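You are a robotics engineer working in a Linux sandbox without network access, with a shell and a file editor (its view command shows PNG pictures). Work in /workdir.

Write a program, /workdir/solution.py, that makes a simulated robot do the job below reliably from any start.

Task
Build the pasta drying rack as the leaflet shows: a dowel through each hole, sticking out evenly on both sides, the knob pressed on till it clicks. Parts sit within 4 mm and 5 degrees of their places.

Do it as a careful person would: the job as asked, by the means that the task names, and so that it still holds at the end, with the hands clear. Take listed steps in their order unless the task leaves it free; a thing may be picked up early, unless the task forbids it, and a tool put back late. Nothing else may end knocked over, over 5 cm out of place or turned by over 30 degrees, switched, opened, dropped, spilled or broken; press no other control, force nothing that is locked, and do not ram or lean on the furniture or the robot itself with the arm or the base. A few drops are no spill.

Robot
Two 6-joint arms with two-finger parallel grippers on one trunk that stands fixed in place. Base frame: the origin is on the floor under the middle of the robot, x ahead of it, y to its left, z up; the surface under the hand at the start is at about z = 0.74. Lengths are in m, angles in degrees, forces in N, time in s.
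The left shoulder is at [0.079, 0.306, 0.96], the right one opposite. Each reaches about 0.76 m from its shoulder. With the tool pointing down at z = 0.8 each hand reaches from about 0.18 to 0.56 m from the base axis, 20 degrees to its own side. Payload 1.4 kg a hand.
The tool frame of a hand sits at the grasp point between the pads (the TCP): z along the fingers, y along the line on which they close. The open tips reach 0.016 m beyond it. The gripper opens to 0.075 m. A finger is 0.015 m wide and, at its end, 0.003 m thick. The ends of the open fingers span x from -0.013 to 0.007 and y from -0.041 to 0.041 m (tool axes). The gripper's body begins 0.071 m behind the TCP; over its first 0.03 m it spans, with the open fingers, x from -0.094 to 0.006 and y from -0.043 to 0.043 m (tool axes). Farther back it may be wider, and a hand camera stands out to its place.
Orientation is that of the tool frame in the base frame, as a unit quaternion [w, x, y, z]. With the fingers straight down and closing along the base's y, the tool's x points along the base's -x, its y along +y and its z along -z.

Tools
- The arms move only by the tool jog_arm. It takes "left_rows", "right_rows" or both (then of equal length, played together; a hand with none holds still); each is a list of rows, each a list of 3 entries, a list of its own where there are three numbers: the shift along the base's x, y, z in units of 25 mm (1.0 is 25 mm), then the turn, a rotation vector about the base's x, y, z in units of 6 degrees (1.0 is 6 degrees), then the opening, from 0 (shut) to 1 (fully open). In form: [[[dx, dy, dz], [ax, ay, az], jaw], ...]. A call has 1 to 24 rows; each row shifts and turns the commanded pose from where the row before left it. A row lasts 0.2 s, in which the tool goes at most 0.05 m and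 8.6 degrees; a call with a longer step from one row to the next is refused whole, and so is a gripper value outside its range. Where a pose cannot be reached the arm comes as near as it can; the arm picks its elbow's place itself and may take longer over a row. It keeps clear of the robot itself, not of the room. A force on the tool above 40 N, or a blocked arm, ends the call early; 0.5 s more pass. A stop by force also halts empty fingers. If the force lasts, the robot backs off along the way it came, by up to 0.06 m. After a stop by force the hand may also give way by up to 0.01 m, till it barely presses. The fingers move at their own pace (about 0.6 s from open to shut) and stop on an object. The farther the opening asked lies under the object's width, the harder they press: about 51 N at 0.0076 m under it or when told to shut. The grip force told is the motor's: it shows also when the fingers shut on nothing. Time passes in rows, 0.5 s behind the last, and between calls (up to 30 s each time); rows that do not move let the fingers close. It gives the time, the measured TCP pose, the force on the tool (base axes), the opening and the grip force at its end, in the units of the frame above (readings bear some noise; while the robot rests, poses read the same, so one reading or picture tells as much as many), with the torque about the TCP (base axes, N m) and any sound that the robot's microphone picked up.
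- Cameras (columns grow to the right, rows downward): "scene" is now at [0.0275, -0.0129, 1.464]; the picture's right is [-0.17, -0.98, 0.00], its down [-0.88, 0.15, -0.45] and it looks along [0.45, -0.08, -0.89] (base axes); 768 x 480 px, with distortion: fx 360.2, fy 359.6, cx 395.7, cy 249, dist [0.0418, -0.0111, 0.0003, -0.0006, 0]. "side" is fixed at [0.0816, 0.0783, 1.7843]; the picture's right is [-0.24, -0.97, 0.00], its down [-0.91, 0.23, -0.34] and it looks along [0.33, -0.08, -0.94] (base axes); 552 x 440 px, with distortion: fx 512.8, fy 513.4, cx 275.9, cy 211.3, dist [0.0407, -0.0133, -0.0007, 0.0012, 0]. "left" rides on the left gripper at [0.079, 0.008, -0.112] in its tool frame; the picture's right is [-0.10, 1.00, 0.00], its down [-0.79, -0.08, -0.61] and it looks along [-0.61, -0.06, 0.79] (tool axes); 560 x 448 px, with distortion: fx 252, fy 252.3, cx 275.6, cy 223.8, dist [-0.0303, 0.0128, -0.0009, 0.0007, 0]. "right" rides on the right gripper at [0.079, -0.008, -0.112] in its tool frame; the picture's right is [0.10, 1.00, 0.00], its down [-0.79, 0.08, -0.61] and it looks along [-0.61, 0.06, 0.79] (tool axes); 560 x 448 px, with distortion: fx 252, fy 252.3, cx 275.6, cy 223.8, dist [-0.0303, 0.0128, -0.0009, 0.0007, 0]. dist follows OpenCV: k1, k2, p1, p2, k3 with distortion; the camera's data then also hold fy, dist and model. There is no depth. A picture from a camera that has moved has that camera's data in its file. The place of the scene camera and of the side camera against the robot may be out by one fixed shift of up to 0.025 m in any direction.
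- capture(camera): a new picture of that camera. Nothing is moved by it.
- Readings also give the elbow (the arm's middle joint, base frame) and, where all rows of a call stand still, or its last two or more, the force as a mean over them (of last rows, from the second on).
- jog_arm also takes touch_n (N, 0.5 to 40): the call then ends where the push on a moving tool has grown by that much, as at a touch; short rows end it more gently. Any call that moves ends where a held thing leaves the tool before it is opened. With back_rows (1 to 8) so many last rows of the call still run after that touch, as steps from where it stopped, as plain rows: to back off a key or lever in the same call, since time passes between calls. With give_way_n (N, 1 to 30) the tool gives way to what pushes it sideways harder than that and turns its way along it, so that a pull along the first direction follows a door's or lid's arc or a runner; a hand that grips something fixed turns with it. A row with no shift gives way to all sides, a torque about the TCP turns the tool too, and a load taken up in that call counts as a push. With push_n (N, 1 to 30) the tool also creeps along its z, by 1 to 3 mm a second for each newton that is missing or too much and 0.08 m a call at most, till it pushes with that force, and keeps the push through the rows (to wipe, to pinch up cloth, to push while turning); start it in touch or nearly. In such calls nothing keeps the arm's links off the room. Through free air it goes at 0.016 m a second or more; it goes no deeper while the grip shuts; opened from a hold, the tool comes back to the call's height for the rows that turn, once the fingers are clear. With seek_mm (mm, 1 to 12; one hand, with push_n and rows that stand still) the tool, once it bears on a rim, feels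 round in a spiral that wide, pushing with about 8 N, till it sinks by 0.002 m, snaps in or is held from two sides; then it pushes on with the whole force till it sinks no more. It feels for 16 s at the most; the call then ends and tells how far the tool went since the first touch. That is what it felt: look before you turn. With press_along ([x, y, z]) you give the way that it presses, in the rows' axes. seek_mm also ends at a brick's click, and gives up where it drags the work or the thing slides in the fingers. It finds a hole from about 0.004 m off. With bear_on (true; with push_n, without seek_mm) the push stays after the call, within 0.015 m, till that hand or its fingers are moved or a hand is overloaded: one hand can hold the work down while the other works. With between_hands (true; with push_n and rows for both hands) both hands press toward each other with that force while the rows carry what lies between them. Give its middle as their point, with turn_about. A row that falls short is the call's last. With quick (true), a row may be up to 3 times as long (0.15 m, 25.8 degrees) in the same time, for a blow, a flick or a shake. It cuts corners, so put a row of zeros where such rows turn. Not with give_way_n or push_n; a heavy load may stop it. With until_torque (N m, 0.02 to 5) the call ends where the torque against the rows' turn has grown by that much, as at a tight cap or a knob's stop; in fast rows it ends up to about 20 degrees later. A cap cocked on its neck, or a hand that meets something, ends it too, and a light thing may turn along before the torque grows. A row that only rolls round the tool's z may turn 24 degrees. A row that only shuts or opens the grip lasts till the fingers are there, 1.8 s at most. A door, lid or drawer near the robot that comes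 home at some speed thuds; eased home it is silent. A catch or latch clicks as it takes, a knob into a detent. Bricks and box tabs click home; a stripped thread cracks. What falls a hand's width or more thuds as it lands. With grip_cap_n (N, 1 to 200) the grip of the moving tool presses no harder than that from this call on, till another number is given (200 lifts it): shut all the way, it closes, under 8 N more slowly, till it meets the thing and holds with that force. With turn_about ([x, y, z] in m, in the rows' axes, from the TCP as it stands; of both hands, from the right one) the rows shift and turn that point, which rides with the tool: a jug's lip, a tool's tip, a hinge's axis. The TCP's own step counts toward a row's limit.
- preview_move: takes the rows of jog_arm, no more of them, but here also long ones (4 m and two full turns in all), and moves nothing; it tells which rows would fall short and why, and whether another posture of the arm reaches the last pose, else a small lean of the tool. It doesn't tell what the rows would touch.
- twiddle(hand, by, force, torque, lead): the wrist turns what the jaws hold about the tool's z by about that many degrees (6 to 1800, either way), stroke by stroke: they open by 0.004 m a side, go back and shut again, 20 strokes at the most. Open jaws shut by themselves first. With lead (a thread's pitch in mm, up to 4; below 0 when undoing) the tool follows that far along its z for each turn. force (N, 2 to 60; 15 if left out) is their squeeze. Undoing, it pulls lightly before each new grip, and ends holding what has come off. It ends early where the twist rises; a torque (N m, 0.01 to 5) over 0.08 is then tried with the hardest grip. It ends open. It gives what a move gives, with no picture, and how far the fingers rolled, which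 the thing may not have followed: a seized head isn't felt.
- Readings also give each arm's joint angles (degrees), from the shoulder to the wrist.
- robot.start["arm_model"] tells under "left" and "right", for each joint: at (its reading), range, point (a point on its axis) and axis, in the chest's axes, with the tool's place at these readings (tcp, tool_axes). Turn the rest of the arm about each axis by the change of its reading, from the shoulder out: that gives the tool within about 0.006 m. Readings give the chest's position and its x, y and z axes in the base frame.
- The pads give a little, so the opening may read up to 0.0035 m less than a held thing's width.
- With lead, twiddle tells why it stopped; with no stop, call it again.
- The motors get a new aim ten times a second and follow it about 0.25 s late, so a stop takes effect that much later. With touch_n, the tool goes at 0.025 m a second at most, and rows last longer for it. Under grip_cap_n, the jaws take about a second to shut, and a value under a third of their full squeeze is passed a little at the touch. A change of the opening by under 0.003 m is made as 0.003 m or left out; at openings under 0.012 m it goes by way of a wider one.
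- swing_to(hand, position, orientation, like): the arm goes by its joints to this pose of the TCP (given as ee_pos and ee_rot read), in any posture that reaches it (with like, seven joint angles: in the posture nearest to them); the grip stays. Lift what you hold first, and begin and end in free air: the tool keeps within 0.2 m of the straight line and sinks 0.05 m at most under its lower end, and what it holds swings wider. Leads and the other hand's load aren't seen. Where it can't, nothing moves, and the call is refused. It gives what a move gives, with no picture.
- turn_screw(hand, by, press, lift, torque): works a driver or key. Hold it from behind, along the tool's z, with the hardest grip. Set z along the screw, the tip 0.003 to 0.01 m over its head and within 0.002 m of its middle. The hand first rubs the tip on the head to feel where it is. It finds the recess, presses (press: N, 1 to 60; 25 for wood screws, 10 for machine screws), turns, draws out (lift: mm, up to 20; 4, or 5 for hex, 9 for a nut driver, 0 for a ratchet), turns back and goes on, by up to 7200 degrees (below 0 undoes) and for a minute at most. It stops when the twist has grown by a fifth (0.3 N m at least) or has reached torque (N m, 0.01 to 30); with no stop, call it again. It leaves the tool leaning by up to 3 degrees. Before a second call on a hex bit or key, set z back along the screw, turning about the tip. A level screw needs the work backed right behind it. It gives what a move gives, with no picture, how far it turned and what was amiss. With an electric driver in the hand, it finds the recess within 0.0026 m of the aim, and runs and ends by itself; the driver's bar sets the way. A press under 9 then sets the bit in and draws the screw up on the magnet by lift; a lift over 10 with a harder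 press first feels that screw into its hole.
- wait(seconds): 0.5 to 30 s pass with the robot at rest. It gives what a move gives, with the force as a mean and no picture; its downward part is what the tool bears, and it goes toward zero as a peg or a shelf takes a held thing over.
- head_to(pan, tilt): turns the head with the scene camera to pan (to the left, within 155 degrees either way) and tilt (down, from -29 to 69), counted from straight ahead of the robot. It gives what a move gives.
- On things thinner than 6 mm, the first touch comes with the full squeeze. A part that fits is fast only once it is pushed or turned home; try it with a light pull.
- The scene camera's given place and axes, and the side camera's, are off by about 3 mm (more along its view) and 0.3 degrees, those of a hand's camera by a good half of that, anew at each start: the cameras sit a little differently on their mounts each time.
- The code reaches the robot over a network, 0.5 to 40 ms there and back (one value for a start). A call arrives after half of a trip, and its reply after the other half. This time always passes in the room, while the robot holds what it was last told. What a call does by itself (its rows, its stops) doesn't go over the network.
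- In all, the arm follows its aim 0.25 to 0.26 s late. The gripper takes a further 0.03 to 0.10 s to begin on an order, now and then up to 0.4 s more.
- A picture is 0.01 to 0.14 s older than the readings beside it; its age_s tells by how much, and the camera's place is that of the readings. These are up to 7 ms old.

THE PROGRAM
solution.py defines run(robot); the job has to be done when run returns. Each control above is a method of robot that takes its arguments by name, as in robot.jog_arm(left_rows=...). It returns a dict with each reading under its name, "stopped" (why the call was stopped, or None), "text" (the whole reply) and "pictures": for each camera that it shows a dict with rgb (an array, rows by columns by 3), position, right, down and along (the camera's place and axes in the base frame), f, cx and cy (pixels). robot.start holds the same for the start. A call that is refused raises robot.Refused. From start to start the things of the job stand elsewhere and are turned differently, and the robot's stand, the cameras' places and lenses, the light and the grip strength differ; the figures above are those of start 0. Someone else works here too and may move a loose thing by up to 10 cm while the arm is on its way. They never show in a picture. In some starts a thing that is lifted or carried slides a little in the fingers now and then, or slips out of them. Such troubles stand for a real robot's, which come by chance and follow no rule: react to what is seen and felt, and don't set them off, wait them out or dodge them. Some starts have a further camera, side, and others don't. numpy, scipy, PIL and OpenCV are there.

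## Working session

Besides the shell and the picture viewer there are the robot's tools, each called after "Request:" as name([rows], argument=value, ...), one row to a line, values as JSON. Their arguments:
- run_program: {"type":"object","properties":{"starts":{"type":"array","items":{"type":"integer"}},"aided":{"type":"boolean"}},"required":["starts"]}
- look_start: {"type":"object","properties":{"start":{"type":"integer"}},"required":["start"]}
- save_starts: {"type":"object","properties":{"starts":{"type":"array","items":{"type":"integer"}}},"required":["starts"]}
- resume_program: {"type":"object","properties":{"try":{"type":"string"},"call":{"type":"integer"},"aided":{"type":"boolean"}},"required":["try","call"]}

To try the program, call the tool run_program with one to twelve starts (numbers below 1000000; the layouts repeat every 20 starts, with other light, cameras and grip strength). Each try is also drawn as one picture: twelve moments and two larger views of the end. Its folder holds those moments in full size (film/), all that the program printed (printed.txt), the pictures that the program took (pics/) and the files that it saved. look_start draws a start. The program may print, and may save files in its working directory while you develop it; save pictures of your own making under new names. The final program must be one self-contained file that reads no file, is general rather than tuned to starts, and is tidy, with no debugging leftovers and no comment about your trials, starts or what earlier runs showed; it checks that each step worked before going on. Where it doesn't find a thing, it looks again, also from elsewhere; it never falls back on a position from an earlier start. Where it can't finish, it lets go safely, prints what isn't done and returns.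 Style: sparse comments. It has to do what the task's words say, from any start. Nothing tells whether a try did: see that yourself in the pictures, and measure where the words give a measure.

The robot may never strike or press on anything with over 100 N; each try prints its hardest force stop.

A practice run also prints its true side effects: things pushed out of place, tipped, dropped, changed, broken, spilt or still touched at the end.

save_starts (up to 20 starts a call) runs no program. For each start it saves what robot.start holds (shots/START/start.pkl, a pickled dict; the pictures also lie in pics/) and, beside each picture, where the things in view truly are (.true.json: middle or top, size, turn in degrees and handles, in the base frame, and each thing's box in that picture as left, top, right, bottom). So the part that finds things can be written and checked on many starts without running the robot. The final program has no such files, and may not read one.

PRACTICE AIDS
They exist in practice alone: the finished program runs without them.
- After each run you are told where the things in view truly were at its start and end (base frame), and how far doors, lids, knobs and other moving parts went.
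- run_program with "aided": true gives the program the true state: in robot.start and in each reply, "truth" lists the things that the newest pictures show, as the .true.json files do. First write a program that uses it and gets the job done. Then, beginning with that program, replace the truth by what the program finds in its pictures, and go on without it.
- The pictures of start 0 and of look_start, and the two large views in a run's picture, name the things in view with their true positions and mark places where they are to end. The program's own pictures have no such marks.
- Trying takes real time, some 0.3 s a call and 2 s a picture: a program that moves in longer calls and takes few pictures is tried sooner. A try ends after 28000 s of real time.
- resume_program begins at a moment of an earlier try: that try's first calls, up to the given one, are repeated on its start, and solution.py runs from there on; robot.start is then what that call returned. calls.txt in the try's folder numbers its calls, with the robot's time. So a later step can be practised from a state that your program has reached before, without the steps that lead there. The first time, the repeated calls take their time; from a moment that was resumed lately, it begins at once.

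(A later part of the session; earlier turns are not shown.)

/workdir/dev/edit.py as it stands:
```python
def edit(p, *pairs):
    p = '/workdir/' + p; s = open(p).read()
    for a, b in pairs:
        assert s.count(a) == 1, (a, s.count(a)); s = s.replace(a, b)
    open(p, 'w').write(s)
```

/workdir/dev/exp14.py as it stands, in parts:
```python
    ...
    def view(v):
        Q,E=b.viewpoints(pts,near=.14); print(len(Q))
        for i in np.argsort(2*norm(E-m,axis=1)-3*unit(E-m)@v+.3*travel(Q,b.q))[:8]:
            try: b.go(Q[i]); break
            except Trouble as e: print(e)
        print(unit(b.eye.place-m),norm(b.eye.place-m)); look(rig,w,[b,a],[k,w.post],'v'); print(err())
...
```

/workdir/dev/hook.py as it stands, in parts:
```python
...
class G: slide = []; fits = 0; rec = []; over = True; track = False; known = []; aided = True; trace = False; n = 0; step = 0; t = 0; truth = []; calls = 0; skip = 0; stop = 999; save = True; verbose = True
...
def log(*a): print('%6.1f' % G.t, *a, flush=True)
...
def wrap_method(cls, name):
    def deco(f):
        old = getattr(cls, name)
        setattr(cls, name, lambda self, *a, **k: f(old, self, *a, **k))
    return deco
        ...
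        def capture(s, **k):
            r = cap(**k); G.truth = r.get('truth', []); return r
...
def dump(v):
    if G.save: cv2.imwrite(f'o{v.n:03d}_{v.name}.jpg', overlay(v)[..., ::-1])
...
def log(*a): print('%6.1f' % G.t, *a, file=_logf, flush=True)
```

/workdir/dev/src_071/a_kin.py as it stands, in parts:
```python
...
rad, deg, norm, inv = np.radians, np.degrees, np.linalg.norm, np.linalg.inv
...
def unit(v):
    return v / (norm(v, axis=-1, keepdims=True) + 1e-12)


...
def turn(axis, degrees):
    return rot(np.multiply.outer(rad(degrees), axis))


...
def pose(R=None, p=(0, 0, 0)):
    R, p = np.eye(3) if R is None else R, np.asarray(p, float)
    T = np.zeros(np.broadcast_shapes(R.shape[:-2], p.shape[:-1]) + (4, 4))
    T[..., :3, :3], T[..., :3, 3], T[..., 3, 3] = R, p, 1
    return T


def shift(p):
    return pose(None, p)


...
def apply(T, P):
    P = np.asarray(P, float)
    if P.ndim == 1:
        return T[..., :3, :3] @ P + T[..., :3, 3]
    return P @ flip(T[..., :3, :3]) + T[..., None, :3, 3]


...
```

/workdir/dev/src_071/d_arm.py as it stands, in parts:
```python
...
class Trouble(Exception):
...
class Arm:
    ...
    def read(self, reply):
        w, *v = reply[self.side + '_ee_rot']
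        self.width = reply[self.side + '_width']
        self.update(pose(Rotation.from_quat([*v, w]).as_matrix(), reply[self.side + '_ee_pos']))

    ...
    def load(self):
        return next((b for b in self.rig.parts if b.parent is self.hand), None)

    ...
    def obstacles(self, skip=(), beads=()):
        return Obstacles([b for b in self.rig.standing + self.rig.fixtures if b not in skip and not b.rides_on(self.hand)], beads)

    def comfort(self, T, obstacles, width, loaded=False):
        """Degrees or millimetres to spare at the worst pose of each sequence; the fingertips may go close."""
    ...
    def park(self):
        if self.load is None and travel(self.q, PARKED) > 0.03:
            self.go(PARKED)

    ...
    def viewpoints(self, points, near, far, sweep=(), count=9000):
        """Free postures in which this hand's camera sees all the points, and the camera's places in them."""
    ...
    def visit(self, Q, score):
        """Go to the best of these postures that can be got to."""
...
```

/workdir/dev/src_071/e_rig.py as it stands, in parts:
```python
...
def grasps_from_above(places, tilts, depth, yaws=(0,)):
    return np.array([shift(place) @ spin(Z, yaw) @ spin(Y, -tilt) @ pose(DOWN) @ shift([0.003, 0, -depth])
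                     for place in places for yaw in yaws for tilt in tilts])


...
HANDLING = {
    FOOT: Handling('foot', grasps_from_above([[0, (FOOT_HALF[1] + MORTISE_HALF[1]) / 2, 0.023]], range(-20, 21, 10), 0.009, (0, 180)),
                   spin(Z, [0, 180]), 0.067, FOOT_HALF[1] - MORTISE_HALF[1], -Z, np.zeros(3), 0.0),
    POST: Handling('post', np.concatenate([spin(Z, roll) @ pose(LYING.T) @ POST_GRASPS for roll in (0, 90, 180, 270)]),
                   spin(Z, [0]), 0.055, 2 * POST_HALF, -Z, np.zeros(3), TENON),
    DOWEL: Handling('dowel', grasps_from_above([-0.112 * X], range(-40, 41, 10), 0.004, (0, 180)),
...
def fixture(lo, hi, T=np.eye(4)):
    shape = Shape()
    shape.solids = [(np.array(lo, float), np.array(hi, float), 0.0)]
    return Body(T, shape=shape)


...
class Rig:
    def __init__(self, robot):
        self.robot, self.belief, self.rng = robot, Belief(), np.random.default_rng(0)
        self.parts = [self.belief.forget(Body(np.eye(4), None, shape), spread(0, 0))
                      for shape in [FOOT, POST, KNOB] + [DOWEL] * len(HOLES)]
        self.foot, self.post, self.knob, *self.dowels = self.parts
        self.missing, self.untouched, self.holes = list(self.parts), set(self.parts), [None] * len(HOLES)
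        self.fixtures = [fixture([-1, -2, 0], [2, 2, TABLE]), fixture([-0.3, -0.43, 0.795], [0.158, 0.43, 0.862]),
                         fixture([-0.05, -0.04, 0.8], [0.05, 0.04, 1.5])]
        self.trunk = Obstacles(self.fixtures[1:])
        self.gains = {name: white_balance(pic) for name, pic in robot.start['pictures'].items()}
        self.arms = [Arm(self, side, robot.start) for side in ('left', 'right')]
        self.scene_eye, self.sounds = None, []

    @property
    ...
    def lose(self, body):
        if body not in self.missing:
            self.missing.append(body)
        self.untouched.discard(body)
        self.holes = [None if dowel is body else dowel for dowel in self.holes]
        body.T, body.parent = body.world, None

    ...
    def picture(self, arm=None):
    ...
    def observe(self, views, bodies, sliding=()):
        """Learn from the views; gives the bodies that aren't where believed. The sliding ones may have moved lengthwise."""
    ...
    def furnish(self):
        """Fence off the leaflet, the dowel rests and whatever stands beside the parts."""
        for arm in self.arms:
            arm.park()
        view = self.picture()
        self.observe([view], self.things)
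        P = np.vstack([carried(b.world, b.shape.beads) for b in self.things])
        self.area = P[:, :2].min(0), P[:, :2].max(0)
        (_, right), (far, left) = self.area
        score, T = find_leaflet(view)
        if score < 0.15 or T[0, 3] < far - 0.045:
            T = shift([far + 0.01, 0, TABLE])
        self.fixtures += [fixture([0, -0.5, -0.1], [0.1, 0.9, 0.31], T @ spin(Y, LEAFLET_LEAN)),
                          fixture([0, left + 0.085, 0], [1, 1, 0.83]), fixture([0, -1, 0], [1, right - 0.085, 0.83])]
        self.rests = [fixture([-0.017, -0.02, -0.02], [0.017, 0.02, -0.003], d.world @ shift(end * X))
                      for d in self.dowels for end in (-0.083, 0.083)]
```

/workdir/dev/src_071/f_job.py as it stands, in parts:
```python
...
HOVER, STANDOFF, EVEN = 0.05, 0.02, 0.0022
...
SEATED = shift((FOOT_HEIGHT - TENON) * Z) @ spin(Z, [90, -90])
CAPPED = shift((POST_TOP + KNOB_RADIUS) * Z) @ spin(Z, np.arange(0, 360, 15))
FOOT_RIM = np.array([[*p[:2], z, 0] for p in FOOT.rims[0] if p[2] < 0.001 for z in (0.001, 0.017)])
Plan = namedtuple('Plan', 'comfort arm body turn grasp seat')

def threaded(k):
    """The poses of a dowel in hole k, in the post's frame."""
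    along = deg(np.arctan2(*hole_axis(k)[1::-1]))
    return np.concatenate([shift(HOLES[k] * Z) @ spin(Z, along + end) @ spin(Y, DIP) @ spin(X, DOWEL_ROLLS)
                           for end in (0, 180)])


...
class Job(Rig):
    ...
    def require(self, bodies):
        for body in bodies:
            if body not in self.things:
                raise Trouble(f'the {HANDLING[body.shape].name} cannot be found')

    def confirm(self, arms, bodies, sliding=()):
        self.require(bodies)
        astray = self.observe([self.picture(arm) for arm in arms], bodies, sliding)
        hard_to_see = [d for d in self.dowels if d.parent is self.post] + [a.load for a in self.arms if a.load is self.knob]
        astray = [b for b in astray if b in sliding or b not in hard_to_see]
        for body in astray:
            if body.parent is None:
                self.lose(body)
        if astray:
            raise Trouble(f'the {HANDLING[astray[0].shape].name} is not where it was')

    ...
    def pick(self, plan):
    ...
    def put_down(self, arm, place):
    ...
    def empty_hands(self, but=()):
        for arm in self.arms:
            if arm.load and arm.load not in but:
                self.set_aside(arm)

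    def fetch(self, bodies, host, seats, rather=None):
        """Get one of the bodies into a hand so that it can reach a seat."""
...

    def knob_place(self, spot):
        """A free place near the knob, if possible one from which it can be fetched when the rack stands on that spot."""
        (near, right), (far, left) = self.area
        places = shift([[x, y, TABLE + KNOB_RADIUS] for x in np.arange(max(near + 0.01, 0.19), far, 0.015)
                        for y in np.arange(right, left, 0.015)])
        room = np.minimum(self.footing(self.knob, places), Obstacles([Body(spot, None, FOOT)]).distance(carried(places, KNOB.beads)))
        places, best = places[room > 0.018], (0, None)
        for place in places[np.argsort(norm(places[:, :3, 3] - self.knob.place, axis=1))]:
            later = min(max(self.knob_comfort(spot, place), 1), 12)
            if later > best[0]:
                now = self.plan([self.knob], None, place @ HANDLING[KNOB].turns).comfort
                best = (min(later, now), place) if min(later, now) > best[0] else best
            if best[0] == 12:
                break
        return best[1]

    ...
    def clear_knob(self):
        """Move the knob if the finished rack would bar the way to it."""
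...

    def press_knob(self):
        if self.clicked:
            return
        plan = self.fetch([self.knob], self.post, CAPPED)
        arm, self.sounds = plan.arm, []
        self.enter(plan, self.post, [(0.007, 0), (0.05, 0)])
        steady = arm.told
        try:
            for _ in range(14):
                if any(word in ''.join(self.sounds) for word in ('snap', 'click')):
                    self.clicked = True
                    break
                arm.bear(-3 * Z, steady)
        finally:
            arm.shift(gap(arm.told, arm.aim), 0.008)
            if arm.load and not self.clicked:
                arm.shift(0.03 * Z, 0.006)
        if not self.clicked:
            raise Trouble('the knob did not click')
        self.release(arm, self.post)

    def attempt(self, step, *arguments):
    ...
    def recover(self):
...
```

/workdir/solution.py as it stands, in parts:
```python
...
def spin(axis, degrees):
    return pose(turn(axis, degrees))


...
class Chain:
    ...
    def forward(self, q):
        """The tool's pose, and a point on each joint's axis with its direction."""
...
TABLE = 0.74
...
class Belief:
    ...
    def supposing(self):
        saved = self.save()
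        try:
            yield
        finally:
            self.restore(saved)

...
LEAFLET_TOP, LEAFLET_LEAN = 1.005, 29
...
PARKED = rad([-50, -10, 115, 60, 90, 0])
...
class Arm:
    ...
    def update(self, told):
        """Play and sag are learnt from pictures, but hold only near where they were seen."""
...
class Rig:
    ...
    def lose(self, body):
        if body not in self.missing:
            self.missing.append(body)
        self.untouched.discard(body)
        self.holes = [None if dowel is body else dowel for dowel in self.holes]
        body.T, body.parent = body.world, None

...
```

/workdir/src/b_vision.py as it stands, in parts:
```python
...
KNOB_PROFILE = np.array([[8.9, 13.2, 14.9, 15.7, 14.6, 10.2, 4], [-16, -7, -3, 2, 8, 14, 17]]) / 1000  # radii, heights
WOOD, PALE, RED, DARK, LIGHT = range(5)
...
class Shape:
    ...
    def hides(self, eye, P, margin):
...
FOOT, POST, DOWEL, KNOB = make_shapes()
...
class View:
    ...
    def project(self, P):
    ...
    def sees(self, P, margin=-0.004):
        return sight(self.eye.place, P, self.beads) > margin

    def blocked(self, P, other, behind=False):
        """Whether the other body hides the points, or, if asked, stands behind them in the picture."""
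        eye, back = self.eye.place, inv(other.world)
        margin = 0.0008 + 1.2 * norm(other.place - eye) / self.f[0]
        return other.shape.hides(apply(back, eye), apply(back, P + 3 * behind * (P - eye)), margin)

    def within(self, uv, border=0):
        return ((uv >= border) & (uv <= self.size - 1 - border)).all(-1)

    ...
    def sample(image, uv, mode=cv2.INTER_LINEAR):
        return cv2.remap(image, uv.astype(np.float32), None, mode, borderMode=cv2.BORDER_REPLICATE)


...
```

```bash
cd /workdir && cat dev/mk.sh && cat dev/hook.py && ls dev/*.py && ls runs 2>/dev/null | tail -20; ls
```

```text
#!/bin/bash
# mk.sh            -> final;  mk.sh 'G.stop=5; ...' -> with dev hook
cd /workdir; cat src/[a-f]_*.py > solution.py
if [ $# -gt 0 ]; then cat dev/hook.py >> solution.py; for l in "$@"; do if [ -f "dev/$l.py" ]; then cat dev/$l.py >> solution.py; else echo "$l" >> solution.py; fi; done; fi
python -m py_compile solution.py


# ---- dev hook
import pickle, glob, time, traceback
np.set_printoptions(precision=2, suppress=True, linewidth=170)
class G: slide = []; fits = 0; rec = []; over = True; track = False; known = []; aided = True; trace = False; n = 0; step = 0; t = 0; truth = []; calls = 0; skip = 0; stop = 999; save = True; verbose = True
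def d6(d): return np.r_[d[:3] * 1e3, deg(d[3:])].round(1)
def overlay(v, scale=1.5):
    im = cv2.resize(np.clip(v.rgb, 0, 255).astype(np.uint8), None, fx=scale, fy=scale, interpolation=cv2.INTER_CUBIC)
    for b, o in v.found.items():
        uv = v.project(apply(b.world, o.points))
        for u, h, c in zip(uv, o.hit, o.covered):
            x, y = np.round((u + .5) * scale - .5).astype(int); im[max(y, 0):y + 2, max(x, 0):x + 2] = (0, 255, 0) if h else (0, 120, 255) if c else (255, 0, 255)
    return im
def support(views, body):
    outlines = [v.found[body] for v in views if body in getattr(v, 'found', {})]
    return sum(o.weight @ o.hit for o in outlines), sum(o.weight @ ~o.covered for o in outlines)
_measure, _fit = Outline.measure, Belief.fit
def _m(self, reach): _measure(self, reach); self.view.found[self.body] = self
def _f(self, views, *a, **k):
    for v in views: v.found = {}
    G.fits += 1
    return _fit(self, views, *a, **k)
Outline.measure, Belief.fit = _m, _f
def nm(rig, b): return HANDLING[b.shape].name[0] + (str(rig.dowels.index(b)) if b in rig.dowels else '')
def log(*a): print('%6.1f' % G.t, *a, flush=True)
STD = ('stops so far', 'time', 'left_', 'right_', 'chest', 'head pan', 'left joints allow', 'right joints allow')
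def wrap_method(cls, name):
    def deco(f):
        old = getattr(cls, name)
        setattr(cls, name, lambda self, *a, **k: f(old, self, *a, **k))
    return deco
@wrap_method(Rig, 'call')
def _(old, self, name, **kw):
    r = old(self, name, **kw); G.t = r['time']; G.calls += 1; G.last = r
    odd = [l for l in r['text'].split('\n') if l and not l.startswith(STD)]
    if odd or r['stopped']: log('   !!', [l[:150] for l in odd] or r['stopped'])
    for side in ('left', 'right'):
        if norm(r[side + '_wrist_force']) > 27 and side + '_rows' in kw: log('   force', side, r[side + '_wrist_force'], [f.name for f in traceback.extract_stack() if f.name not in ('_', 'play', 'shift', 'line')][-3:])
    if G.track and name == 'jog_arm':
        G.calls += 1; c = self.robot.capture(camera='scene'); track(self, c.get('truth', []), ' '.join(f.name for f in traceback.extract_stack() if f.name not in ('_', '<lambda>', 'logged', '<module>'))[-60:])
    return r
@wrap_method(Arm, 'reaches')
def _(old, self, aims):
    G.calls += 1; r = old(self, aims)
    if not r: log('   preview says no', self.side)
    return r
@wrap_method(Rig, 'picture')
def _(old, self, arm=None):
    cap = self.robot.capture
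    class R:
        def capture(s, **k):
            r = cap(**k); G.truth = r.get('truth', []); return r
    robot, self.robot = self.robot, R()
    try: v = old(self, arm)
    finally: self.robot = robot
    track(self, G.truth, f'pic {G.n}')
    if G.trace: log('     ', G.n, true_state(G.truth))
    G.calls += 1; v.call = G.calls; v.gain = self.gains[arm.side if arm else 'scene']; v.n = G.n; G.n += 1; v.name = arm.side if arm else 'scene'; v.truth = G.truth
    return v
def track(rig, truth, where):
    for o in truth:
        c = np.array(o['centre']) * 1e3
        if c[2] > 775 and o['name'] != 'leaflet' or not any(w in o['name'] for w in ('rack foot', 'rack post', 'dowel', 'knob', 'leaflet')) or c[1] > 550: continue
        same = [k for k in G.known if k[0] == o['name']]
        k = min(same, key=lambda k: norm(k[1] - c)) if same else None
        many = o['name'] in ('long dowel', 'short peppermint stick') or o['name'] == 'dowel rest' and (k is None or norm(k[1] - c) > 250)
        if k is None or many and norm(k[1] - c) > 3:
            G.known.append([o['name'], c, o['yaw']])
            if G.t > G.t0 + 15 and k is not None: log('   TRUTH new', o['name'], c, o['yaw'], '@', where)
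        elif norm(k[1] - c) > 3 or abs((k[2] - o['yaw'] + 90) % 180 - 90) > 2.5 and 'knob' not in o['name']:
            log('   TRUTH moved', o['name'], k[1], k[2], '->', c, o['yaw'], '@', where); k[1:] = c, o['yaw']
def dump(v):
    if G.save: cv2.imwrite(f'o{v.n:03d}_{v.name}.jpg', overlay(v)[..., ::-1])
@wrap_method(Rig, 'observe')
def _(old, self, views, bodies, *more):
    before = {b: b.world for b in bodies}; held = {b: b.T for b in bodies if b.parent in [a.hand for a in self.arms]}
    G.fits = 0; r = old(self, views, bodies, *more); fits = G.fits
    if fits > 1 and any(b in self.things for b in bodies):
        with self.belief.supposing(): self.belief.fit(views, [b for b in bodies if b in self.things], self.things, (1.5,))
    for v in views: dump(v)
    errors(self, views, [b for b in bodies if b not in r])
    who = {a.hand: a.side for a in self.arms}; who.update({self.foot: 'f', self.post: 'p', None: None})
    G.rec.append(dict(t=G.t, step=G.step, views=[(v.call, v.name, v.n, v.eye.world, v.beads.astype(np.float32), v.gain, v.truth) for v in views],
                      things={nm(self, b): (b.world, who[b.parent]) for b in self.things}, hands={a.side: a.T for a in self.arms},
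                      bodies=[nm(self, b) for b in bodies if b not in r], where=[f.name for f in traceback.extract_stack() if f.name not in ('_', '<lambda>')][-2:]))
    for b, T in held.items():
        d = gap(inv(T), inv(b.T)); d = gap(b.T @ inv(T), np.eye(4))
        if norm(d[:3]) > .0035 or norm(d[3:]) > rad(2.2): log('   inhand', *[v.n for v in views], nm(self, b), d6(d))
    big = any(norm(gap(b.world, before[b])[:3]) > 0.004 for b in bodies if b is self.foot or b.rides_on(self.foot))
    if G.verbose or r or big and G.step > 6:
        log('  see', f'x{fits}', ' '.join(f'{v.n}{v.name[0]}' for v in views), ' '.join('%s %.0f/%.0f' % (nm(self, b), *support(views, b)) for b in bodies if support(views, b)[1] > 0),
            '| moved', d6(gap(bodies[0].world, before[bodies[0]])) if bodies else '', 'ASTRAY ' + ' '.join(nm(self, b) for b in r) if r else '')
    return r
@wrap_method(Rig, 'find')
def _(old, self, view):
    old(self, view); self.belief.save()
    with self.belief.supposing(): self.belief.fit([view], self.things, self.things) if self.things else 0; dump(view)
    log('  find', view.n, 'missing', [nm(self, b) for b in self.missing])
@wrap_method(Job, 'pick')
def _(old, self, plan):
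    g = np.argmin(abs(HANDLING[plan.body.shape].grasps - plan.grasp).sum((1, 2)))
    log(' pick', nm(self, plan.body), plan.arm.side, 'grasp', g, 'comfort %.0f' % plan.comfort, plan.body.place * 1e3)
    old(self, plan); log(' held width %.4f' % plan.arm.width)
@wrap_method(Job, 'put_down')
def _(old, self, arm, place):
    b = arm.load; log(' put', nm(self, b), place[:3, 3] * 1e3); old(self, arm, place); log(' put off', d6(gap(b.world, place)))
@wrap_method(Job, 'enter')
def _(old, self, plan, host, sights):
    log(' enter', nm(self, plan.body), plan.arm.side, 'comfort %.0f' % plan.comfort, 'way', (host.world @ plan.seat)[:3, :3] @ HANDLING[plan.body.shape].way)
    r = old(self, plan, host, sights); log(' entered', d6(gap(plan.body.world, host.world @ plan.seat))); return r
@wrap_method(Job, 'steer')
def _(old, self, arm, k, w, short, dip):
    x = self.holes[k].world[:3, 0]
    if short < norm(self.offset(k)) - 1e-6: G.slide.append('%.0f(%.1f/%.1f)' % (1e3 * norm(self.offset(k)), -deg(x[2] * np.sign(x @ w)), deg(self.post.world[:3, 2] @ w)))
    return old(self, arm, k, w, short, dip)
@wrap_method(Arm, 'twist')
def _(old, self, move):
    getattr(G, 'slide', []).append('TW' if norm(move) else 'JAM'); G.twists = getattr(G, 'twists', 0) + 1
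    if traceback.extract_stack()[-3].name != 'slide': log('   twist', move * 1e3)
    return old(self, move)
@wrap_method(Job, 'slide')
def _(old, self, arm, k):
    G.slide = []; f = self.foot.world
    try: old(self, arm, k)
    finally: log(' slide', *G.slide, 'foot', d6(gap(self.foot.world, f))[[0, 1, 5]])
@wrap_method(Job, 'regrip')
def _(old, self, k):
    log(' REGRIP', self.offset(k) * 1e3); return old(self, k)
_overshoot = overshoot
def overshoot(views, body, others):
    d = _overshoot(views, body, others)
    if d: log('   slid', *[v.n for v in views], HANDLING[body.shape].name, '%.0f' % (d * 1e3))
    return d if G.over or body.parent is None and abs(d) > 0.007 else 0
def errors(rig, views, bodies):
    truth = {(o['name'], *o['centre']): o for v in views for o in v.truth}.values(); out = []
    def err(b):
        c = apply(b.world, {FOOT: .015 * Z, POST: .141 * Z}.get(b.shape, 0 * Z))
        t = [np.array(o['centre']) for o in truth if o['name'] == {FOOT: 'rack foot', POST: 'rack post', KNOB: 'red knob', DOWEL: 'long dowel'}[b.shape]]
        return min((c - p for p in t), key=norm) if t else None
    for b in bodies:
        if b not in rig.things or b.parent is None and len(bodies) > 3 or err(b) is None: continue
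        e = err(b); ref = rig.foot if b is rig.post else rig.post
        if ref in bodies and ref is not b and b is not rig.foot and err(ref) is not None: e = e - err(ref); lim = .0032
        else: lim = .03
        if norm(e) > lim: out.append('%s %s' % (nm(rig, b), (e @ b.world[:3, :3] * 1e3).round(0)))
    if out: log('   ERR', *[v.n for v in views], *out)
def true_state(truth):
    post = [o for o in truth if o['name'] == 'rack post']
    if not post: return ''
    c = np.array(post[0]['centre']); out = []
    for o in sorted((o for o in truth if o['name'] == 'long dowel' and o['centre'][2] > .8), key=lambda o: o['centre'][2]):
        d = np.array(o['centre']) - c; a = rad(o['yaw']); w = np.array([np.cos(a), np.sin(a), 0]); w *= np.sign(w[0])
        out.append('%d:%.1f' % (round((o['centre'][2] - .832) / .024), 1e3 * d @ w))
    return 'TRUE post %s ' % (c * 1e3) + ' '.join(out)
class Pk(pickle.Pickler):
    def persistent_id(self, o):
        for n in ('FOOT', 'POST', 'DOWEL', 'KNOB'):
            if o is globals()[n]: return n
        if isinstance(o, type) and globals().get(o.__name__) is o: return o.__name__
        if o is self.robot: return 'robot'
class Up(pickle.Unpickler):
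    def persistent_load(self, n): return self.robot if n == 'robot' else globals()[n]
class Stop(Exception): pass
@wrap_method(Job, 'attempt')
def _(old, self, step, *a):
    G.step += 1
    if G.step <= G.skip: return
    def logged(*a):
        try: return step(*a)
        except Trouble as e: log('TROUBLE', str(e)[:70], '@', [f'{f.name}:{f.lineno}' for f in traceback.extract_tb(e.__traceback__) if f.name not in ('_', '<lambda>', 'logged')]); raise
    log('STEP', G.step, step.__name__, *a)
    r = old(self, logged, *a)
    if G.aided and G.step > 7: G.calls += 1; log('  ', true_state(self.robot.capture(camera='scene').get('truth', [])), '| est', *['%.1f' % (-1e3 * norm(self.offset(k)) * np.sign(self.offset(k)[0])) for k in range(8) if self.holes[k]])
    with open(f'ck{G.step}.pkl', 'wb') as f: p = Pk(f); p.robot = self.robot; p.dump((self, G.n, G.calls, G.t))
    log('checkpoint', G.step, 'call', G.calls, 'cpu %.0f' % time.process_time())
    if G.step >= G.stop: raise Stop
    return r
def run(robot):
    if G.skip:
        u = Up(open(glob.glob(f'/workdir/runs/{G.run}*/ck{G.skip}.pkl')[0], 'rb')); u.robot = robot; job, G.n, G.calls, G.t = u.load()
    else: job = Job(robot)
    G.t0 = G.t
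    try: job.build()
    except Trouble as trouble: job.give_up(trouble)
    except Stop: pass
    finally: pickle.dump(G.rec, open('rec.pkl', 'wb'))
# keep the tool's reply short: the log goes to a file
_logf = open('log.txt', 'w')
def log(*a): print('%6.1f' % G.t, *a, file=_logf, flush=True)
dev/an1.py
dev/an10.py
dev/an11.py
dev/an12.py
dev/an13.py
dev/an14.py
dev/an15.py
dev/an16.py
dev/an17.py
dev/an18.py
dev/an19.py
dev/an2.py
dev/an20.py
dev/an21.py
dev/an22.py
dev/an23.py
dev/an24.py
dev/an25.py
dev/an26.py
dev/an27.py
dev/an28.py
dev/an29.py
dev/an3.py
dev/an30.py
dev/an31.py
dev/an32.py
dev/an33.py
dev/an34.py
dev/an35.py
dev/an36.py
dev/an4.py
dev/an40.py
dev/an41.py
dev/an42.py
dev/an43.py
dev/an44.py
dev/an45.py
dev/an46.py
dev/an47.py
dev/an48.py
dev/an49.py
dev/an5.py
dev/an50.py
dev/an51.py
dev/an52.py
dev/an53.py
dev/an54.py
dev/an55.py
dev/an56.py
dev/an57.py
dev/an58.py
dev/an59.py
dev/an6.py
dev/an60.py
dev/an61.py
dev/an63.py
dev/b_vision_035.py
dev/ck.py
dev/col.py
dev/collect.py
dev/e18a.py
dev/edit.py
dev/end1.py
dev/exp1.py
dev/exp10.py
dev/exp11.py
dev/exp12.py
dev/exp13.py
dev/exp14.py
dev/exp15.py
dev/exp16.py
dev/exp17.py
dev/exp18.py
dev/exp19.py
dev/exp2.py
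dev/exp20.py
dev/exp3.py
dev/exp4.py
dev/exp5.py
dev/exp6.py
dev/exp7.py
dev/exp8.py
dev/exp9.py
dev/exp9b.py
dev/exp_knob.py
dev/expbase.py
dev/fakemove.py
dev/final_071.py
dev/fitknob.py
dev/geo0.py
dev/hook.py
dev/kin0.py
dev/lib1.py
dev/lib2.py
dev/lib2_old.py
dev/lib2b.py
dev/lib3.py
dev/off.py
dev/off2.py
dev/rec.py
dev/sh.py
dev/slip.py
dev/t1.py
dev/t_kin.py
dev/util.py
dev/zoomknob.py
072_start53
072_start54
072_start55
073_start56
073_start57
073_start58
073_start59
074_start60
074_start61
074_start62
074_start63
074_start64
074_start65
074_start66
074_start67
074_start68
074_start69
075_start63
076_start63
078_start63
__pycache__
dev
pics
runs
shots
solution.py
src
start0
v
```

```bash
cd /workdir && ls runs/075_start63 runs/076_start63 runs/078_start63 | head -60; cat dev/exp_knob.py; python - <<'E'
import json,glob
f=sorted(glob.glob('shots/63/pics/*scene*.true.json'))
print(f)
d=json.load(open(f[0]))
for o in (d if isinstance(d,list) else d.get('things',d)):
    if 'knob' in str(o.get('name')) or 'rest' in str(o.get('name')): print(o)
E
grep -n "KNOB_LIES" dev/src_064/*.py | head -3; cat src/a_kin.py
```

```text
runs/075_start63:
calls.txt
film
film.png
pics
printed.txt
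solution.py

runs/076_start63:
calls.txt
film
film.png
pics
printed.txt
solution.py

runs/078_start63:
calls.txt
film
film.png
pics
printed.txt
solution.py
def build(self):
    for s in (self.get_ready, self.survey, self.calibrate, self.furnish): self.attempt(s)
    k = self.knob
    def truth():
        G.calls += 1
        return [o for o in self.robot.capture(camera='scene').get('truth', []) if o['name'] == 'red knob']
    for h in (0.0, 0.03, 0.1):
        plan = self.fetch([k], None, k.T @ HANDLING[KNOB].turns)
        arm = plan.arm
        if h: arm.shift(h * Z)
        else: arm.shift((TABLE + KNOB_RADIUS + 0.025 - k.place[2]) * Z)
        log('DROP from', k.place * 1e3)
        self.lose(k)
        arm.grip(0.036); arm.shift(0.03 * Z); arm.park()
        log('LANDED', truth()); self.call('wait', seconds=5); t = truth(); log('LATER', t)
        self.survey()
        for a in self.arms:
            Q, eyes = a.viewpoints(k.place, 0.14, 0.24)
            sides, last = unit(eyes - k.place), -Z
            for _ in range(3 if len(Q) else 0):
                last = sides[a.visit(Q, np.minimum(norm(sides - last, axis=1), 1) + self.rng.uniform(size=len(Q)))]
                self.observe([self.picture(a)], [k]); log('LOOK', G.n - 1)
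            a.park()
        if t and abs(t[0]['centre'][2] - 0.756) > 0.0005: break
Job.build = build
['shots/63/pics/000_scene.true.json']
{'name': 'red knob', 'centre': [0.459, -0.068, 0.756], 'size': [0.032, 0.032, 0.032], 'yaw': -160.0, 'tilt': 0, 'foot_top_z': [0.74, 0.772]}
{'name': 'dowel rest', 'centre': [0.343, 0.221, 0.748], 'size': [0.15, 0.182, 0.017], 'yaw': -85.0, 'tilt': 0, 'foot_top_z': [0.74, 0.757], 'box': [235, 231, 309, 316]}
{'name': 'dowel rest', 'centre': [0.334, -0.25, 0.748], 'size': [0.15, 0.182, 0.017], 'yaw': -80.0, 'tilt': 0, 'foot_top_z': [0.74, 0.757], 'box': [410, 198, 493, 277]}
dev/src_064/f_job.py:11:KNOB_LIES = np.concatenate([np.eye(4)[None], spin(Z, np.arange(0, 360, 10)) @ spin(Y, TOPPLED)])
dev/src_064/f_job.py:374:            misfit = misfit + knob_misfit(self.picture(arm), knob, KNOB_LIES[:, :3, 2], self.things)
dev/src_064/f_job.py:375:        return np.argmin(misfit * np.where(KNOB_LIES[:, 2, 2] > 0.9, 0.85, 1))
"""Builds the pasta drying rack: one hand carries each part while the other hand's camera guides it in."""
from collections import namedtuple
from contextlib import contextmanager, suppress

import cv2
import numpy as np
from scipy.spatial.transform import Rotation

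X, Y, Z = np.eye(3)
DOWN = np.diag([-1.0, 1.0, -1.0])
rad, deg, norm, inv = np.radians, np.degrees, np.linalg.norm, np.linalg.inv


# ---------------------------------------------------------------- poses and kinematics

def unit(v):
    return v / (norm(v, axis=-1, keepdims=True) + 1e-12)


def skew(v):
    return np.array([[0, -v[2], v[1]], [v[2], 0, -v[0]], [-v[1], v[0], 0]])


def rot(w):
    w = np.array(w, float)
    return Rotation.from_rotvec(w.reshape(-1, 3)).as_matrix().reshape(w.shape + (3,))


def rotvec(R):
    return Rotation.from_matrix(R.reshape(-1, 3, 3)).as_rotvec().reshape(R.shape[:-1])


def turn(axis, degrees):
    return rot(np.multiply.outer(rad(degrees), axis))


def flip(R):
    return R.swapaxes(-1, -2)


def pose(R=None, p=(0, 0, 0)):
    R, p = np.eye(3) if R is None else R, np.asarray(p, float)
    T = np.zeros(np.broadcast_shapes(R.shape[:-2], p.shape[:-1]) + (4, 4))
    T[..., :3, :3], T[..., :3, 3], T[..., 3, 3] = R, p, 1
    return T


def shift(p):
    return pose(None, p)


def spin(axis, degrees):
    return pose(turn(axis, degrees))


def apply(T, P):
    P = np.asarray(P, float)
    if P.ndim == 1:
        return T[..., :3, :3] @ P + T[..., :3, 3]
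    return P @ flip(T[..., :3, :3]) + T[..., None, :3, 3]


def frame(x, y, z, p):
    u, _, vt = np.linalg.svd(np.c_[x, y, z])
    return pose(u @ vt, p)


def nudge(T, d):
    """T shifted by d[:3] and turned about its own origin by d[3:], both in the parent's axes."""
    return pose(rot(d[..., 3:]) @ T[..., :3, :3], T[..., :3, 3] + d[..., :3])


def gap(A, B):
    """The nudge that takes B to A."""
    return np.concatenate([A[..., :3, 3] - B[..., :3, 3], rotvec(A[..., :3, :3] @ flip(B[..., :3, :3]))], -1)


def wrap(a):
    return (a + np.pi) % (2 * np.pi) - np.pi


class Chain:
    """Kinematics of one arm; its joints are numbered 0 to 5."""

    def __init__(self, model, chest):
        j = [0, 1, 3, 4, 5, 6]
        self.q0, self.limits = rad(model['at'])[j], rad(model['range'])[j]
        self.points = np.array(model['point'])[j] + chest
        self.axes = unit(np.array(model['axis'])[j])
        self.tool = frame(*model['tool_axes'], np.array(model['tcp']) + chest)
        self.base, self.sign = self.points[0], np.sign(self.axes[0, 2])
        T, P, _ = self.forward(rad([0, 0, 90, 0, 90, 0]))
        self.shoulder = P[1] - self.base
        self.upper, self.fore = norm((P[2] - P[1])[::2]), norm((P[3] - P[2])[::2])
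        self.crook = np.arctan2(*(P[3] - P[2])[::-2])
        self.link = P[4, 0] - P[3, 0]
        self.wrist = apply(inv(T), P[3] + self.link * X)

    def forward(self, q):
        """The tool's pose, and a point on each joint's axis with its direction."""
        T, P, A = shift(np.zeros(q.shape[:-1] + (3,))), [], []
        for j, (p, a) in enumerate(zip(self.points, self.axes)):
            P.append(apply(T, p))
            A.append(T[..., :3, :3] @ a)
            d, K = (q[..., j] - self.q0[j])[..., None, None], skew(a)
            R = np.eye(3) + np.sin(d) * K + (1 - np.cos(d)) * (K @ K)
            T = T @ pose(R, p - R @ p)
        return T @ self.tool, np.stack(P, -2), np.stack(A, -2)

    def jacobian(self, q):
        T, P, A = self.forward(q)
        return flip(np.concatenate([np.cross(A, T[..., None, :3, 3] - P), A], -1))

    def inverse(self, T):
        x, y, z = np.moveaxis(apply(T, self.wrist) - self.base, -1, 0)
        yaw = np.arctan2(y, x)
        R = turn(Z, -deg(yaw)) @ T[..., :3, :3]
        pitch, lean = np.arctan2(-R[..., 2, 2], R[..., 0, 2]), np.arcsin(np.clip(R[..., 1, 2], -1, 1))
        rest = flip(turn(Y, deg(pitch)) @ turn(Z, deg(lean))) @ R
        r = np.hypot(x, y) - self.link * np.cos(pitch) - self.shoulder[0]
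        h = z + self.link * np.sin(pitch) - self.shoulder[2]
        bend = np.arccos(np.clip((r * r + h * h - self.upper ** 2 - self.fore ** 2) / (2 * self.upper * self.fore), -1, 1))
        q1 = np.arctan2(r, h) - np.arctan2(self.fore * np.sin(bend), self.upper + self.fore * np.cos(bend))
        q2 = bend + self.crook
        return np.stack([self.sign * yaw, q1, q2, wrap(pitch - q1 - q2 + np.pi / 2), np.pi / 2 - self.sign * lean,
                         self.sign * np.arctan2(rest[..., 1, 0], -rest[..., 2, 0])], -1)

    def margin(self, q):
        """Degrees to the nearest joint limit, straight elbow or folded wrist."""
        m = np.minimum(q - self.limits[:, 0], self.limits[:, 1] - q).min(-1)
        return deg(np.minimum(m, np.minimum(q[..., 2] - self.crook - rad(20), rad(75) - abs(q[..., 4] - np.pi / 2))))
```

```bash
cd /workdir && cat >> src/b_vision.py <<'E'


def knob_misfit(view, knob, axes, others):
    """How badly the knob's outline agrees with its top pointing along each of the axes."""
    a, ray = np.arange(72) * np.pi / 36, unit(knob.place - view.eye.place)
    u = unit(np.cross(ray, X + Y))
    out = np.outer(np.cos(a), u) + np.outer(np.sin(a), np.cross(ray, u))
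    P = knob.place + np.multiply.outer(np.arange(22, 48) / 2000, out)
    free = view.sees(P[16], 0) & view.within(view.project(P[16]))
    for other in others:
        if other is not knob:
            free &= ~view.blocked(P[16], other)
    up = axes @ out.T
    support = (np.stack([np.sqrt(abs(1 - up ** 2)), up], -1) @ KNOB_PROFILE).max(-1)
    radius = (support[:, None] / np.maximum(np.cos(a - a[:, None]), 0.01)).min(-1)
    miss = (view.sample(view.kinds, view.project(P))[..., RED].sum(0) / 2000 - radius)[:, free]
    A = np.c_[out, np.ones(len(a))][free]
    return np.minimum(abs(miss - miss @ A @ np.linalg.pinv(A)), 0.001).sum(1)
E
python - <<'E'
exec(open('dev/edit.py').read())
edit('src/e_rig.py',
("        self.scene_eye, self.sounds = None, []\n", "        self.scene_eye, self.sounds, self.knob_upset = None, [], False\n"),
("        self.untouched.discard(body)\n        self.holes = [None", "        self.untouched.discard(body)\n        self.knob_upset |= body is self.knob\n        self.holes = [None"),
("""        self.rests = [fixture([-0.017, -0.02, -0.02], [0.017, 0.02, -0.003], d.world @ shift(end * X))
                      for d in self.dowels for end in (-0.083, 0.083)]
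""", """        self.rests = [fixture([-long, -wide, -0.02], [long, wide, -0.003], d.world @ shift(at * X))
                      for d in self.dowels for at, long, wide in ((-0.083, 0.017, 0.02), (0.083, 0.017, 0.02), (0, 0.083, 0.004))]
"""))
edit('src/f_job.py',
("Plan = namedtuple(", """KNOB_HANDS = grasps_from_above([0 * X], range(-40, 49, 8), 0.005, range(0, 360, 15))
KNOB_AXES = (turn(Z, np.arange(0, 360, 10))[:, None] @ turn(Y, np.arange(0, 181, 10)) @ Z).reshape(-1, 3)
KNOB_LIES = np.vstack([Z, *(turn(Z, np.arange(0, 360, 15)) @ turn(Y, lean) @ Z for lean in (79, 159))])  # its axis at rest
Plan = namedtuple("""),
("""        astray = self.observe([self.picture(arm) for arm in arms], bodies, sliding)
""", """        knob_was = self.knob.place
        astray = self.observe([self.picture(arm) for arm in arms], bodies, sliding)
        self.knob_upset |= self.knob.parent is None and norm(self.knob.place - knob_was) > 0.008
"""),
('''    def knob_place(self, spot):
        """A free place near the knob, if possible one from which it can be fetched when the rack stands on that spot."""
        (near, right), (far, left) = self.area
''', '''    def free_places(self, spot, least):
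        """Places that leave the knob this much room when the foot stands on that spot."""
        (near, right), (far, left) = self.area
'''),
('''        places, best = places[room > 0.018], (0, None)
''', '''        return places[room > least]

    def knob_place(self, spot):
        """A free place near the knob, if possible one from which it can be fetched when the rack stands on that spot."""
        places, best = self.free_places(spot, 0.018), (0, None)
'''),
('''    def press_knob(self):
        if self.clicked:
            return
        plan = self.fetch([self.knob], self.post, CAPPED)
        arm, self.sounds = plan.arm, []
''', '''    def knob_axis(self):
        """Look from several sides which way the loose knob's top points."""
        knob, at, misfit, novelty = self.knob, self.knob.place, 0, 1
        arm, Q, eyes = max(((arm, *arm.viewpoints(at, 0.13, 0.22)) for arm in self.arms), key=lambda option: len(option[1]))
        knob.T, sides = shift(at), unit(eyes - at)
        hidden = sum(b.shape.hides(apply(inv(b.world), at), apply(inv(b.world), eyes), 0.008) for b in self.things if b is not knob)
        arm.other.park()
        for _ in range(3):
            k = arm.visit(Q, novelty - 0.3 * hidden - 3 * norm(eyes - at, axis=1))
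            novelty = np.minimum(novelty, norm(sides - sides[k], axis=1))
            self.confirm([arm], [knob])
            misfit = misfit + knob_misfit(self.picture(arm), knob, KNOB_AXES, self.things)
        return KNOB_AXES[misfit.argmin()]

    def turn_knob(self, axis):
        """Take the toppled knob and put it down with the hand leaning another way: upright, or a step nearer to that."""
        knob, R = self.knob, KNOB_HANDS[:, :3, :3]
        places = np.concatenate([knob.T[None], self.rng.permutation(self.free_places(self.foot.T, 0.025))[:60]])
        T = shift(np.outer([0, HOVER], Z)) @ (places @ KNOB_HANDS[:, None])[:, :, None]
        ease = np.array([arm.comfort(T, arm.obstacles([knob]), HANDLING[KNOB].opening) for arm in self.arms])  # by arm, hand, place
        worth = np.tile(np.where(KNOB_LIES[:, 2:] == 1, 20.0, -99), len(places))  # by lie and place

        def moves(top):
            """By arm, taking and putting hand: what the move is worth, and the lie that it leads to."""
            near = np.einsum('gi,hji,lj->ghl', top @ R, R, KNOB_LIES, optimize=True)
            lies, put = near.argmax(2), np.minimum(ease[:, :, None], worth).max(3)
            return np.minimum(put[:, np.arange(len(R)), lies], 20 - deg(np.arccos(np.minimum(near.max(2), 1)))), lies

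        for _ in range(2):
            worth = np.maximum(worth, [0.5 * np.minimum(ease, moves(top)[0].max(2)[..., None]).max((0, 1)) for top in KNOB_LIES])
        scores, lies = moves(axis)
        scores = np.minimum(scores, ease[:, :, :1])
        a, take, put = np.unravel_index((scores + 3 * (lies == 0) * (scores > 0)).argmax(), scores.shape)
        if scores[a, take, put] <= 0:
            raise Trouble('the toppled knob cannot be reached')
        place = places[np.minimum(ease[a, put], worth[lies[take, put]]).argmax()]
        self.pick(Plan(scores[a, take, put], self.arms[a], knob, np.eye(4), KNOB_HANDS[take], None))
        self.put_down(self.arms[a], place @ pose(R[put] @ R[take].T))

    def right_knob(self):
        for _ in range(6):
            self.require([self.knob])
            self.empty_hands()
            axis = self.knob_axis()
            if axis[2] > 0.8:
                self.knob_upset = False
                return self.clear_knob()
            self.turn_knob(axis)
        raise Trouble('the knob will not stand upright')

    def press_knob(self):
        if self.clicked:
            return
        if self.knob_upset:
            self.right_knob()
        plan = self.fetch([self.knob], self.post, CAPPED)
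        if self.knob_upset:
            raise Trouble('the knob has shifted and may have toppled')
        arm, self.sounds, self.knob_upset = plan.arm, [], True  # any further try begins with a look at the knob
'''))
E
dev/mk.sh && cat dev/an63.py
```

```text
import pickle,sys
exec(open('/workdir/solution.py').read())
st=pickle.load(open('/workdir/shots/63/start.pkl','rb'))
class R:
    start=st
    class Refused(Exception): pass
J=Job(R)
a=J.arms[0]
J.missing=[]
J.foot.T=pose(turn(Z,45),[0.328,-0.07,TABLE]); J.post.parent,J.post.T=J.foot,SEATED[0]
for k,d in enumerate(J.dowels): d.parent,d.T=J.post,threaded(k)[0]
J.knob.T=shift([0.449,0.056,0.756])
goal=rad([21.3,44.4,86.6,41.4,45.8,-80.7])
for arm in J.arms: arm.update(arm.chain.forward(PARKED)[0]); arm.aim=arm.told
a.jaw=0.055
Q=np.linspace(PARKED,goal,23)
ob=Obstacles([J.knob]); oa=a.obstacles([J.knob])
for q in Q:
    b=a.beads(q,0.055); T=a.chain.forward(q)[0]
    d=norm(b[:,:3]-J.knob.place,axis=1)-b[:,3]-0.016
    print(T[:3,3].round(3), 'knob',round(d.min(),3),d.argmin(),'head',round(headroom(b),3),'other',round(float(oa.distance(b)),3))
p=a.route(goal,0.022); print([deg(x).round(0) for x in p], len(a.trace(p)))
```

```bash
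cd /workdir && python - <<'E'
exec(open('dev/edit.py').read())
edit('src/f_job.py',
("KNOB_AXES = (turn(Z, np.arange(0, 360, 10))[:, None] @ turn(Y, np.arange(0, 181, 10)) @ Z).reshape(-1, 3)\n",
 "KNOB_LEANS = (turn(Z, np.arange(0, 360, 10))[:, None] @ turn(Y, np.arange(0, 181, 10))).reshape(-1, 3, 3)\n"),
('''    def knob_axis(self):
        """Look from several sides which way the loose knob's top points."""
''','''    def knob_lean(self):
        """Look from several sides how the loose knob lies."""
'''),
("knob, KNOB_AXES, self.things)\n        return KNOB_AXES[misfit.argmin()]", "knob, KNOB_LEANS[..., 2], self.things)\n        return KNOB_LEANS[misfit.argmin()]"),
("def turn_knob(self, axis):", "def turn_knob(self, lean):"),
("moves(axis)\n", "moves(lean[:, 2])\n"),
('''        self.pick(Plan(scores[a, take, put], self.arms[a], knob, np.eye(4), KNOB_HANDS[take], None))
        self.put_down(self.arms[a], place @ pose(R[put] @ R[take].T))
''','''        knob.T = pose(lean, knob.place)
        self.pick(Plan(scores[a, take, put], self.arms[a], knob, np.eye(4), pose(lean.T) @ KNOB_HANDS[take], None))
        self.put_down(self.arms[a], place @ pose(R[put] @ R[take].T @ lean))
'''),
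("places = np.concatenate([knob.T[None], self.rng", "places = np.concatenate([shift([knob.place]), self.rng"),
('''            axis = self.knob_axis()
            if axis[2] > 0.8:
''','''            lean = self.knob_lean()
            if lean[2, 2] > 0.8:
'''),
("self.turn_knob(axis)", "self.turn_knob(lean)"))
E
cat > dev/topple.py <<'E'
def knob_truth(self):
    G.calls += 1
    t = [o for o in self.robot.capture(camera='scene').get('truth', []) if o['name'] == 'red knob'] or [o for o in G.truth if o['name'] == 'red knob']
    return (t[0]['centre'], 'yaw', t[0]['yaw'], 'tilt', t[0]['tilt']) if t else None
G.lean = []
_km = knob_misfit
def knob_misfit(view, knob, axes, others):
    m = _km(view, knob, axes, others); G.views.append((view.n, view.eye.world, knob.T, m)); dump(view) if hasattr(view, 'found') else None
    return m
@wrap_method(Job, 'knob_lean')
def _(old, self):
    G.views = []; R = old(self); a = R[:, 2]; t = knob_truth(self); m = sum(v[3] for v in G.views); z = KNOB_LEANS[:, 2, 2]
    log('LEAN %.0f az %.0f' % (deg(np.arccos(a[2])), deg(np.arctan2(a[1], a[0]))), 'misfit up %.1f side %.1f down %.1f' % tuple(1e3 * m[s].min() for s in (z > .8, abs(z) <= .8, z < -.8)),
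        'elev', [round(deg(np.arcsin(unit(v[1][:3, 3] - v[2][:3, 3])[2]))) for v in G.views], [v[0] for v in G.views], 'TRUE', t)
    G.lean.append((G.views, t)); pickle.dump(G.lean, open('lean.pkl', 'wb'))
    return R
@wrap_method(Job, 'put_down')
def _(old, self, arm, place):
    if arm.load is self.knob: log('   put knob lean %.0f' % deg(np.arccos(place[2, 2])), 'hand tilt %.0f' % deg(np.arccos(-(place @ inv(arm.load.T))[2, 2])))
    old(self, arm, place)
def topple(self, times):
    for _ in range(times):
        self.require([self.knob]); self.empty_hands()
        for _ in range(5):
            try:
                with self.belief.supposing(): pass
                fake = turn(Z, self.rng.uniform(0, 360)) @ turn(Y, 79) if not _ + G.second else None
                self.turn_knob(turn(Z, self.rng.uniform(0, 360)) @ turn(Y, 79)); break
            except Trouble as e:
                log('topple trouble', e); self.lose(self.knob) if self.knob.parent is None else 0; self.recover(); self.empty_hands()
        log('TOPPLED', knob_truth(self))
G.second = 0
def bench(self):
    for n in G.rounds:
        topple(self, n); self.knob_upset = True
        try: self.attempt(self.right_knob); log('RIGHTED', knob_truth(self))
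        except Trouble as e: log('FAILED', e, knob_truth(self))
def build(self):
    for s in (self.get_ready, self.survey, self.calibrate, self.furnish): self.attempt(s)
    self.clear_knob = lambda: None
    Job.clear_knob = lambda self: None; del self.clear_knob
    bench(self)
    self.attempt(self.get_ready)
G.rounds = [0, 1, 1, 2]
Job.build = build
E
cat > dev/an64.py <<'E'
import pickle,sys,time
exec(open('/workdir/solution.py').read().split('# ---- dev hook')[0])
st=pickle.load(open('/workdir/shots/63/start.pkl','rb'))
class R:
    start=st
    class Refused(Exception): pass
J=Job(R)
J.missing=[]
J.foot.T=pose(turn(Z,45),[0.328,-0.07,TABLE]); J.post.parent,J.post.T=J.foot,SEATED[0]
for k,d in enumerate(J.dowels): d.parent,d.T=J.post,threaded(k)[0]
J.area=np.array([0.19,-0.33]),np.array([0.5,0.3])
J.rests=[fixture([-.1,-.08,0],[.1,.08,.017],shift([0.343,0.221,TABLE])),fixture([-.1,-.08,0],[.1,.08,.017],shift([0.334,-0.25,TABLE]))]
J.fixtures+=[fixture([0,-0.5,-0.1],[0.1,0.9,0.31],shift([0.52,0,TABLE])@spin(Y,LEAFLET_LEAN))]
for arm in J.arms: arm.update(arm.chain.forward(PARKED)[0]); arm.aim=arm.told
def pick(plan): print('  pick',plan.arm.side,'%.1f'%plan.comfort, end=' ')
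def put(arm,place):
    l=deg(np.arccos(place[2,2])); print('put',place[:2,3].round(3),'lean %.0f'%l)
    a=place[:3,2]; J.knob.T=pose(turn(Z,deg(np.arctan2(a[1],a[0])))@turn(Y,min((0,79,159),key=lambda x:abs(x-l))),place[:3,3])
J.pick,J.put_down=pick,put
for lean in (79,159):
  for az in range(0,360,90):
    J.knob.T=pose(turn(Z,az)@turn(Y,lean),[0.449,0.056,0.756]); print(lean,az); t=time.time()
    for _ in range(5):
        if J.knob.T[2,2]>.9: break
        try: J.turn_knob(J.knob.T[:3,:3])
        except Trouble as e: print(e); break
    print('  t',time.time()-t)
E
dev/mk.sh && python dev/an64.py
```

```text
79 0
  pick left 6.5 put [0.215 0.105] lean 87
  pick left 13.0 put [0.32  0.075] lean 7
  t 10.649467706680298
79 90
  pick left 11.6 put [0.2   0.285] lean 1
  t 5.440876007080078
79 180
  pick left 6.5 put [0.2  0.18] lean 87
  pick left 11.7 put [0.32  0.075] lean 8
  t 11.096686124801636
79 270
  pick left 6.5 put [0.335 0.09 ] lean 87
  pick left 13.0 put [0.26 0.09] lean 7
  t 10.872108221054077
159 0
  pick left 3.3 put [0.395 0.09 ] lean 94
  pick left 6.5 put [0.2  0.15] lean 84
  pick left 11.8 put [0.32 0.09] lean 8
  t 15.76635193824768
159 90
  pick left 4.0 put [0.395 0.09 ] lean 95
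  pick left 11.6 put [0.2  0.24] lean 1
  t 10.180227518081665
159 180
  pick left 3.7 put [0.38 0.09] lean 92
  pick left 11.1 put [0.305 0.06 ] lean 9
  t 10.133771896362305
159 270
  pick left 3.3 put [0.32 0.09] lean 159
  pick left 6.2 put [0.365 0.09 ] lean 90
  pick left 11.7 put [0.2  0.27] lean 8
  t 15.083494424819946
```

```bash
cd /workdir && dev/mk.sh 'G.verbose=False' topple && echo ok
```

```text
ok
```

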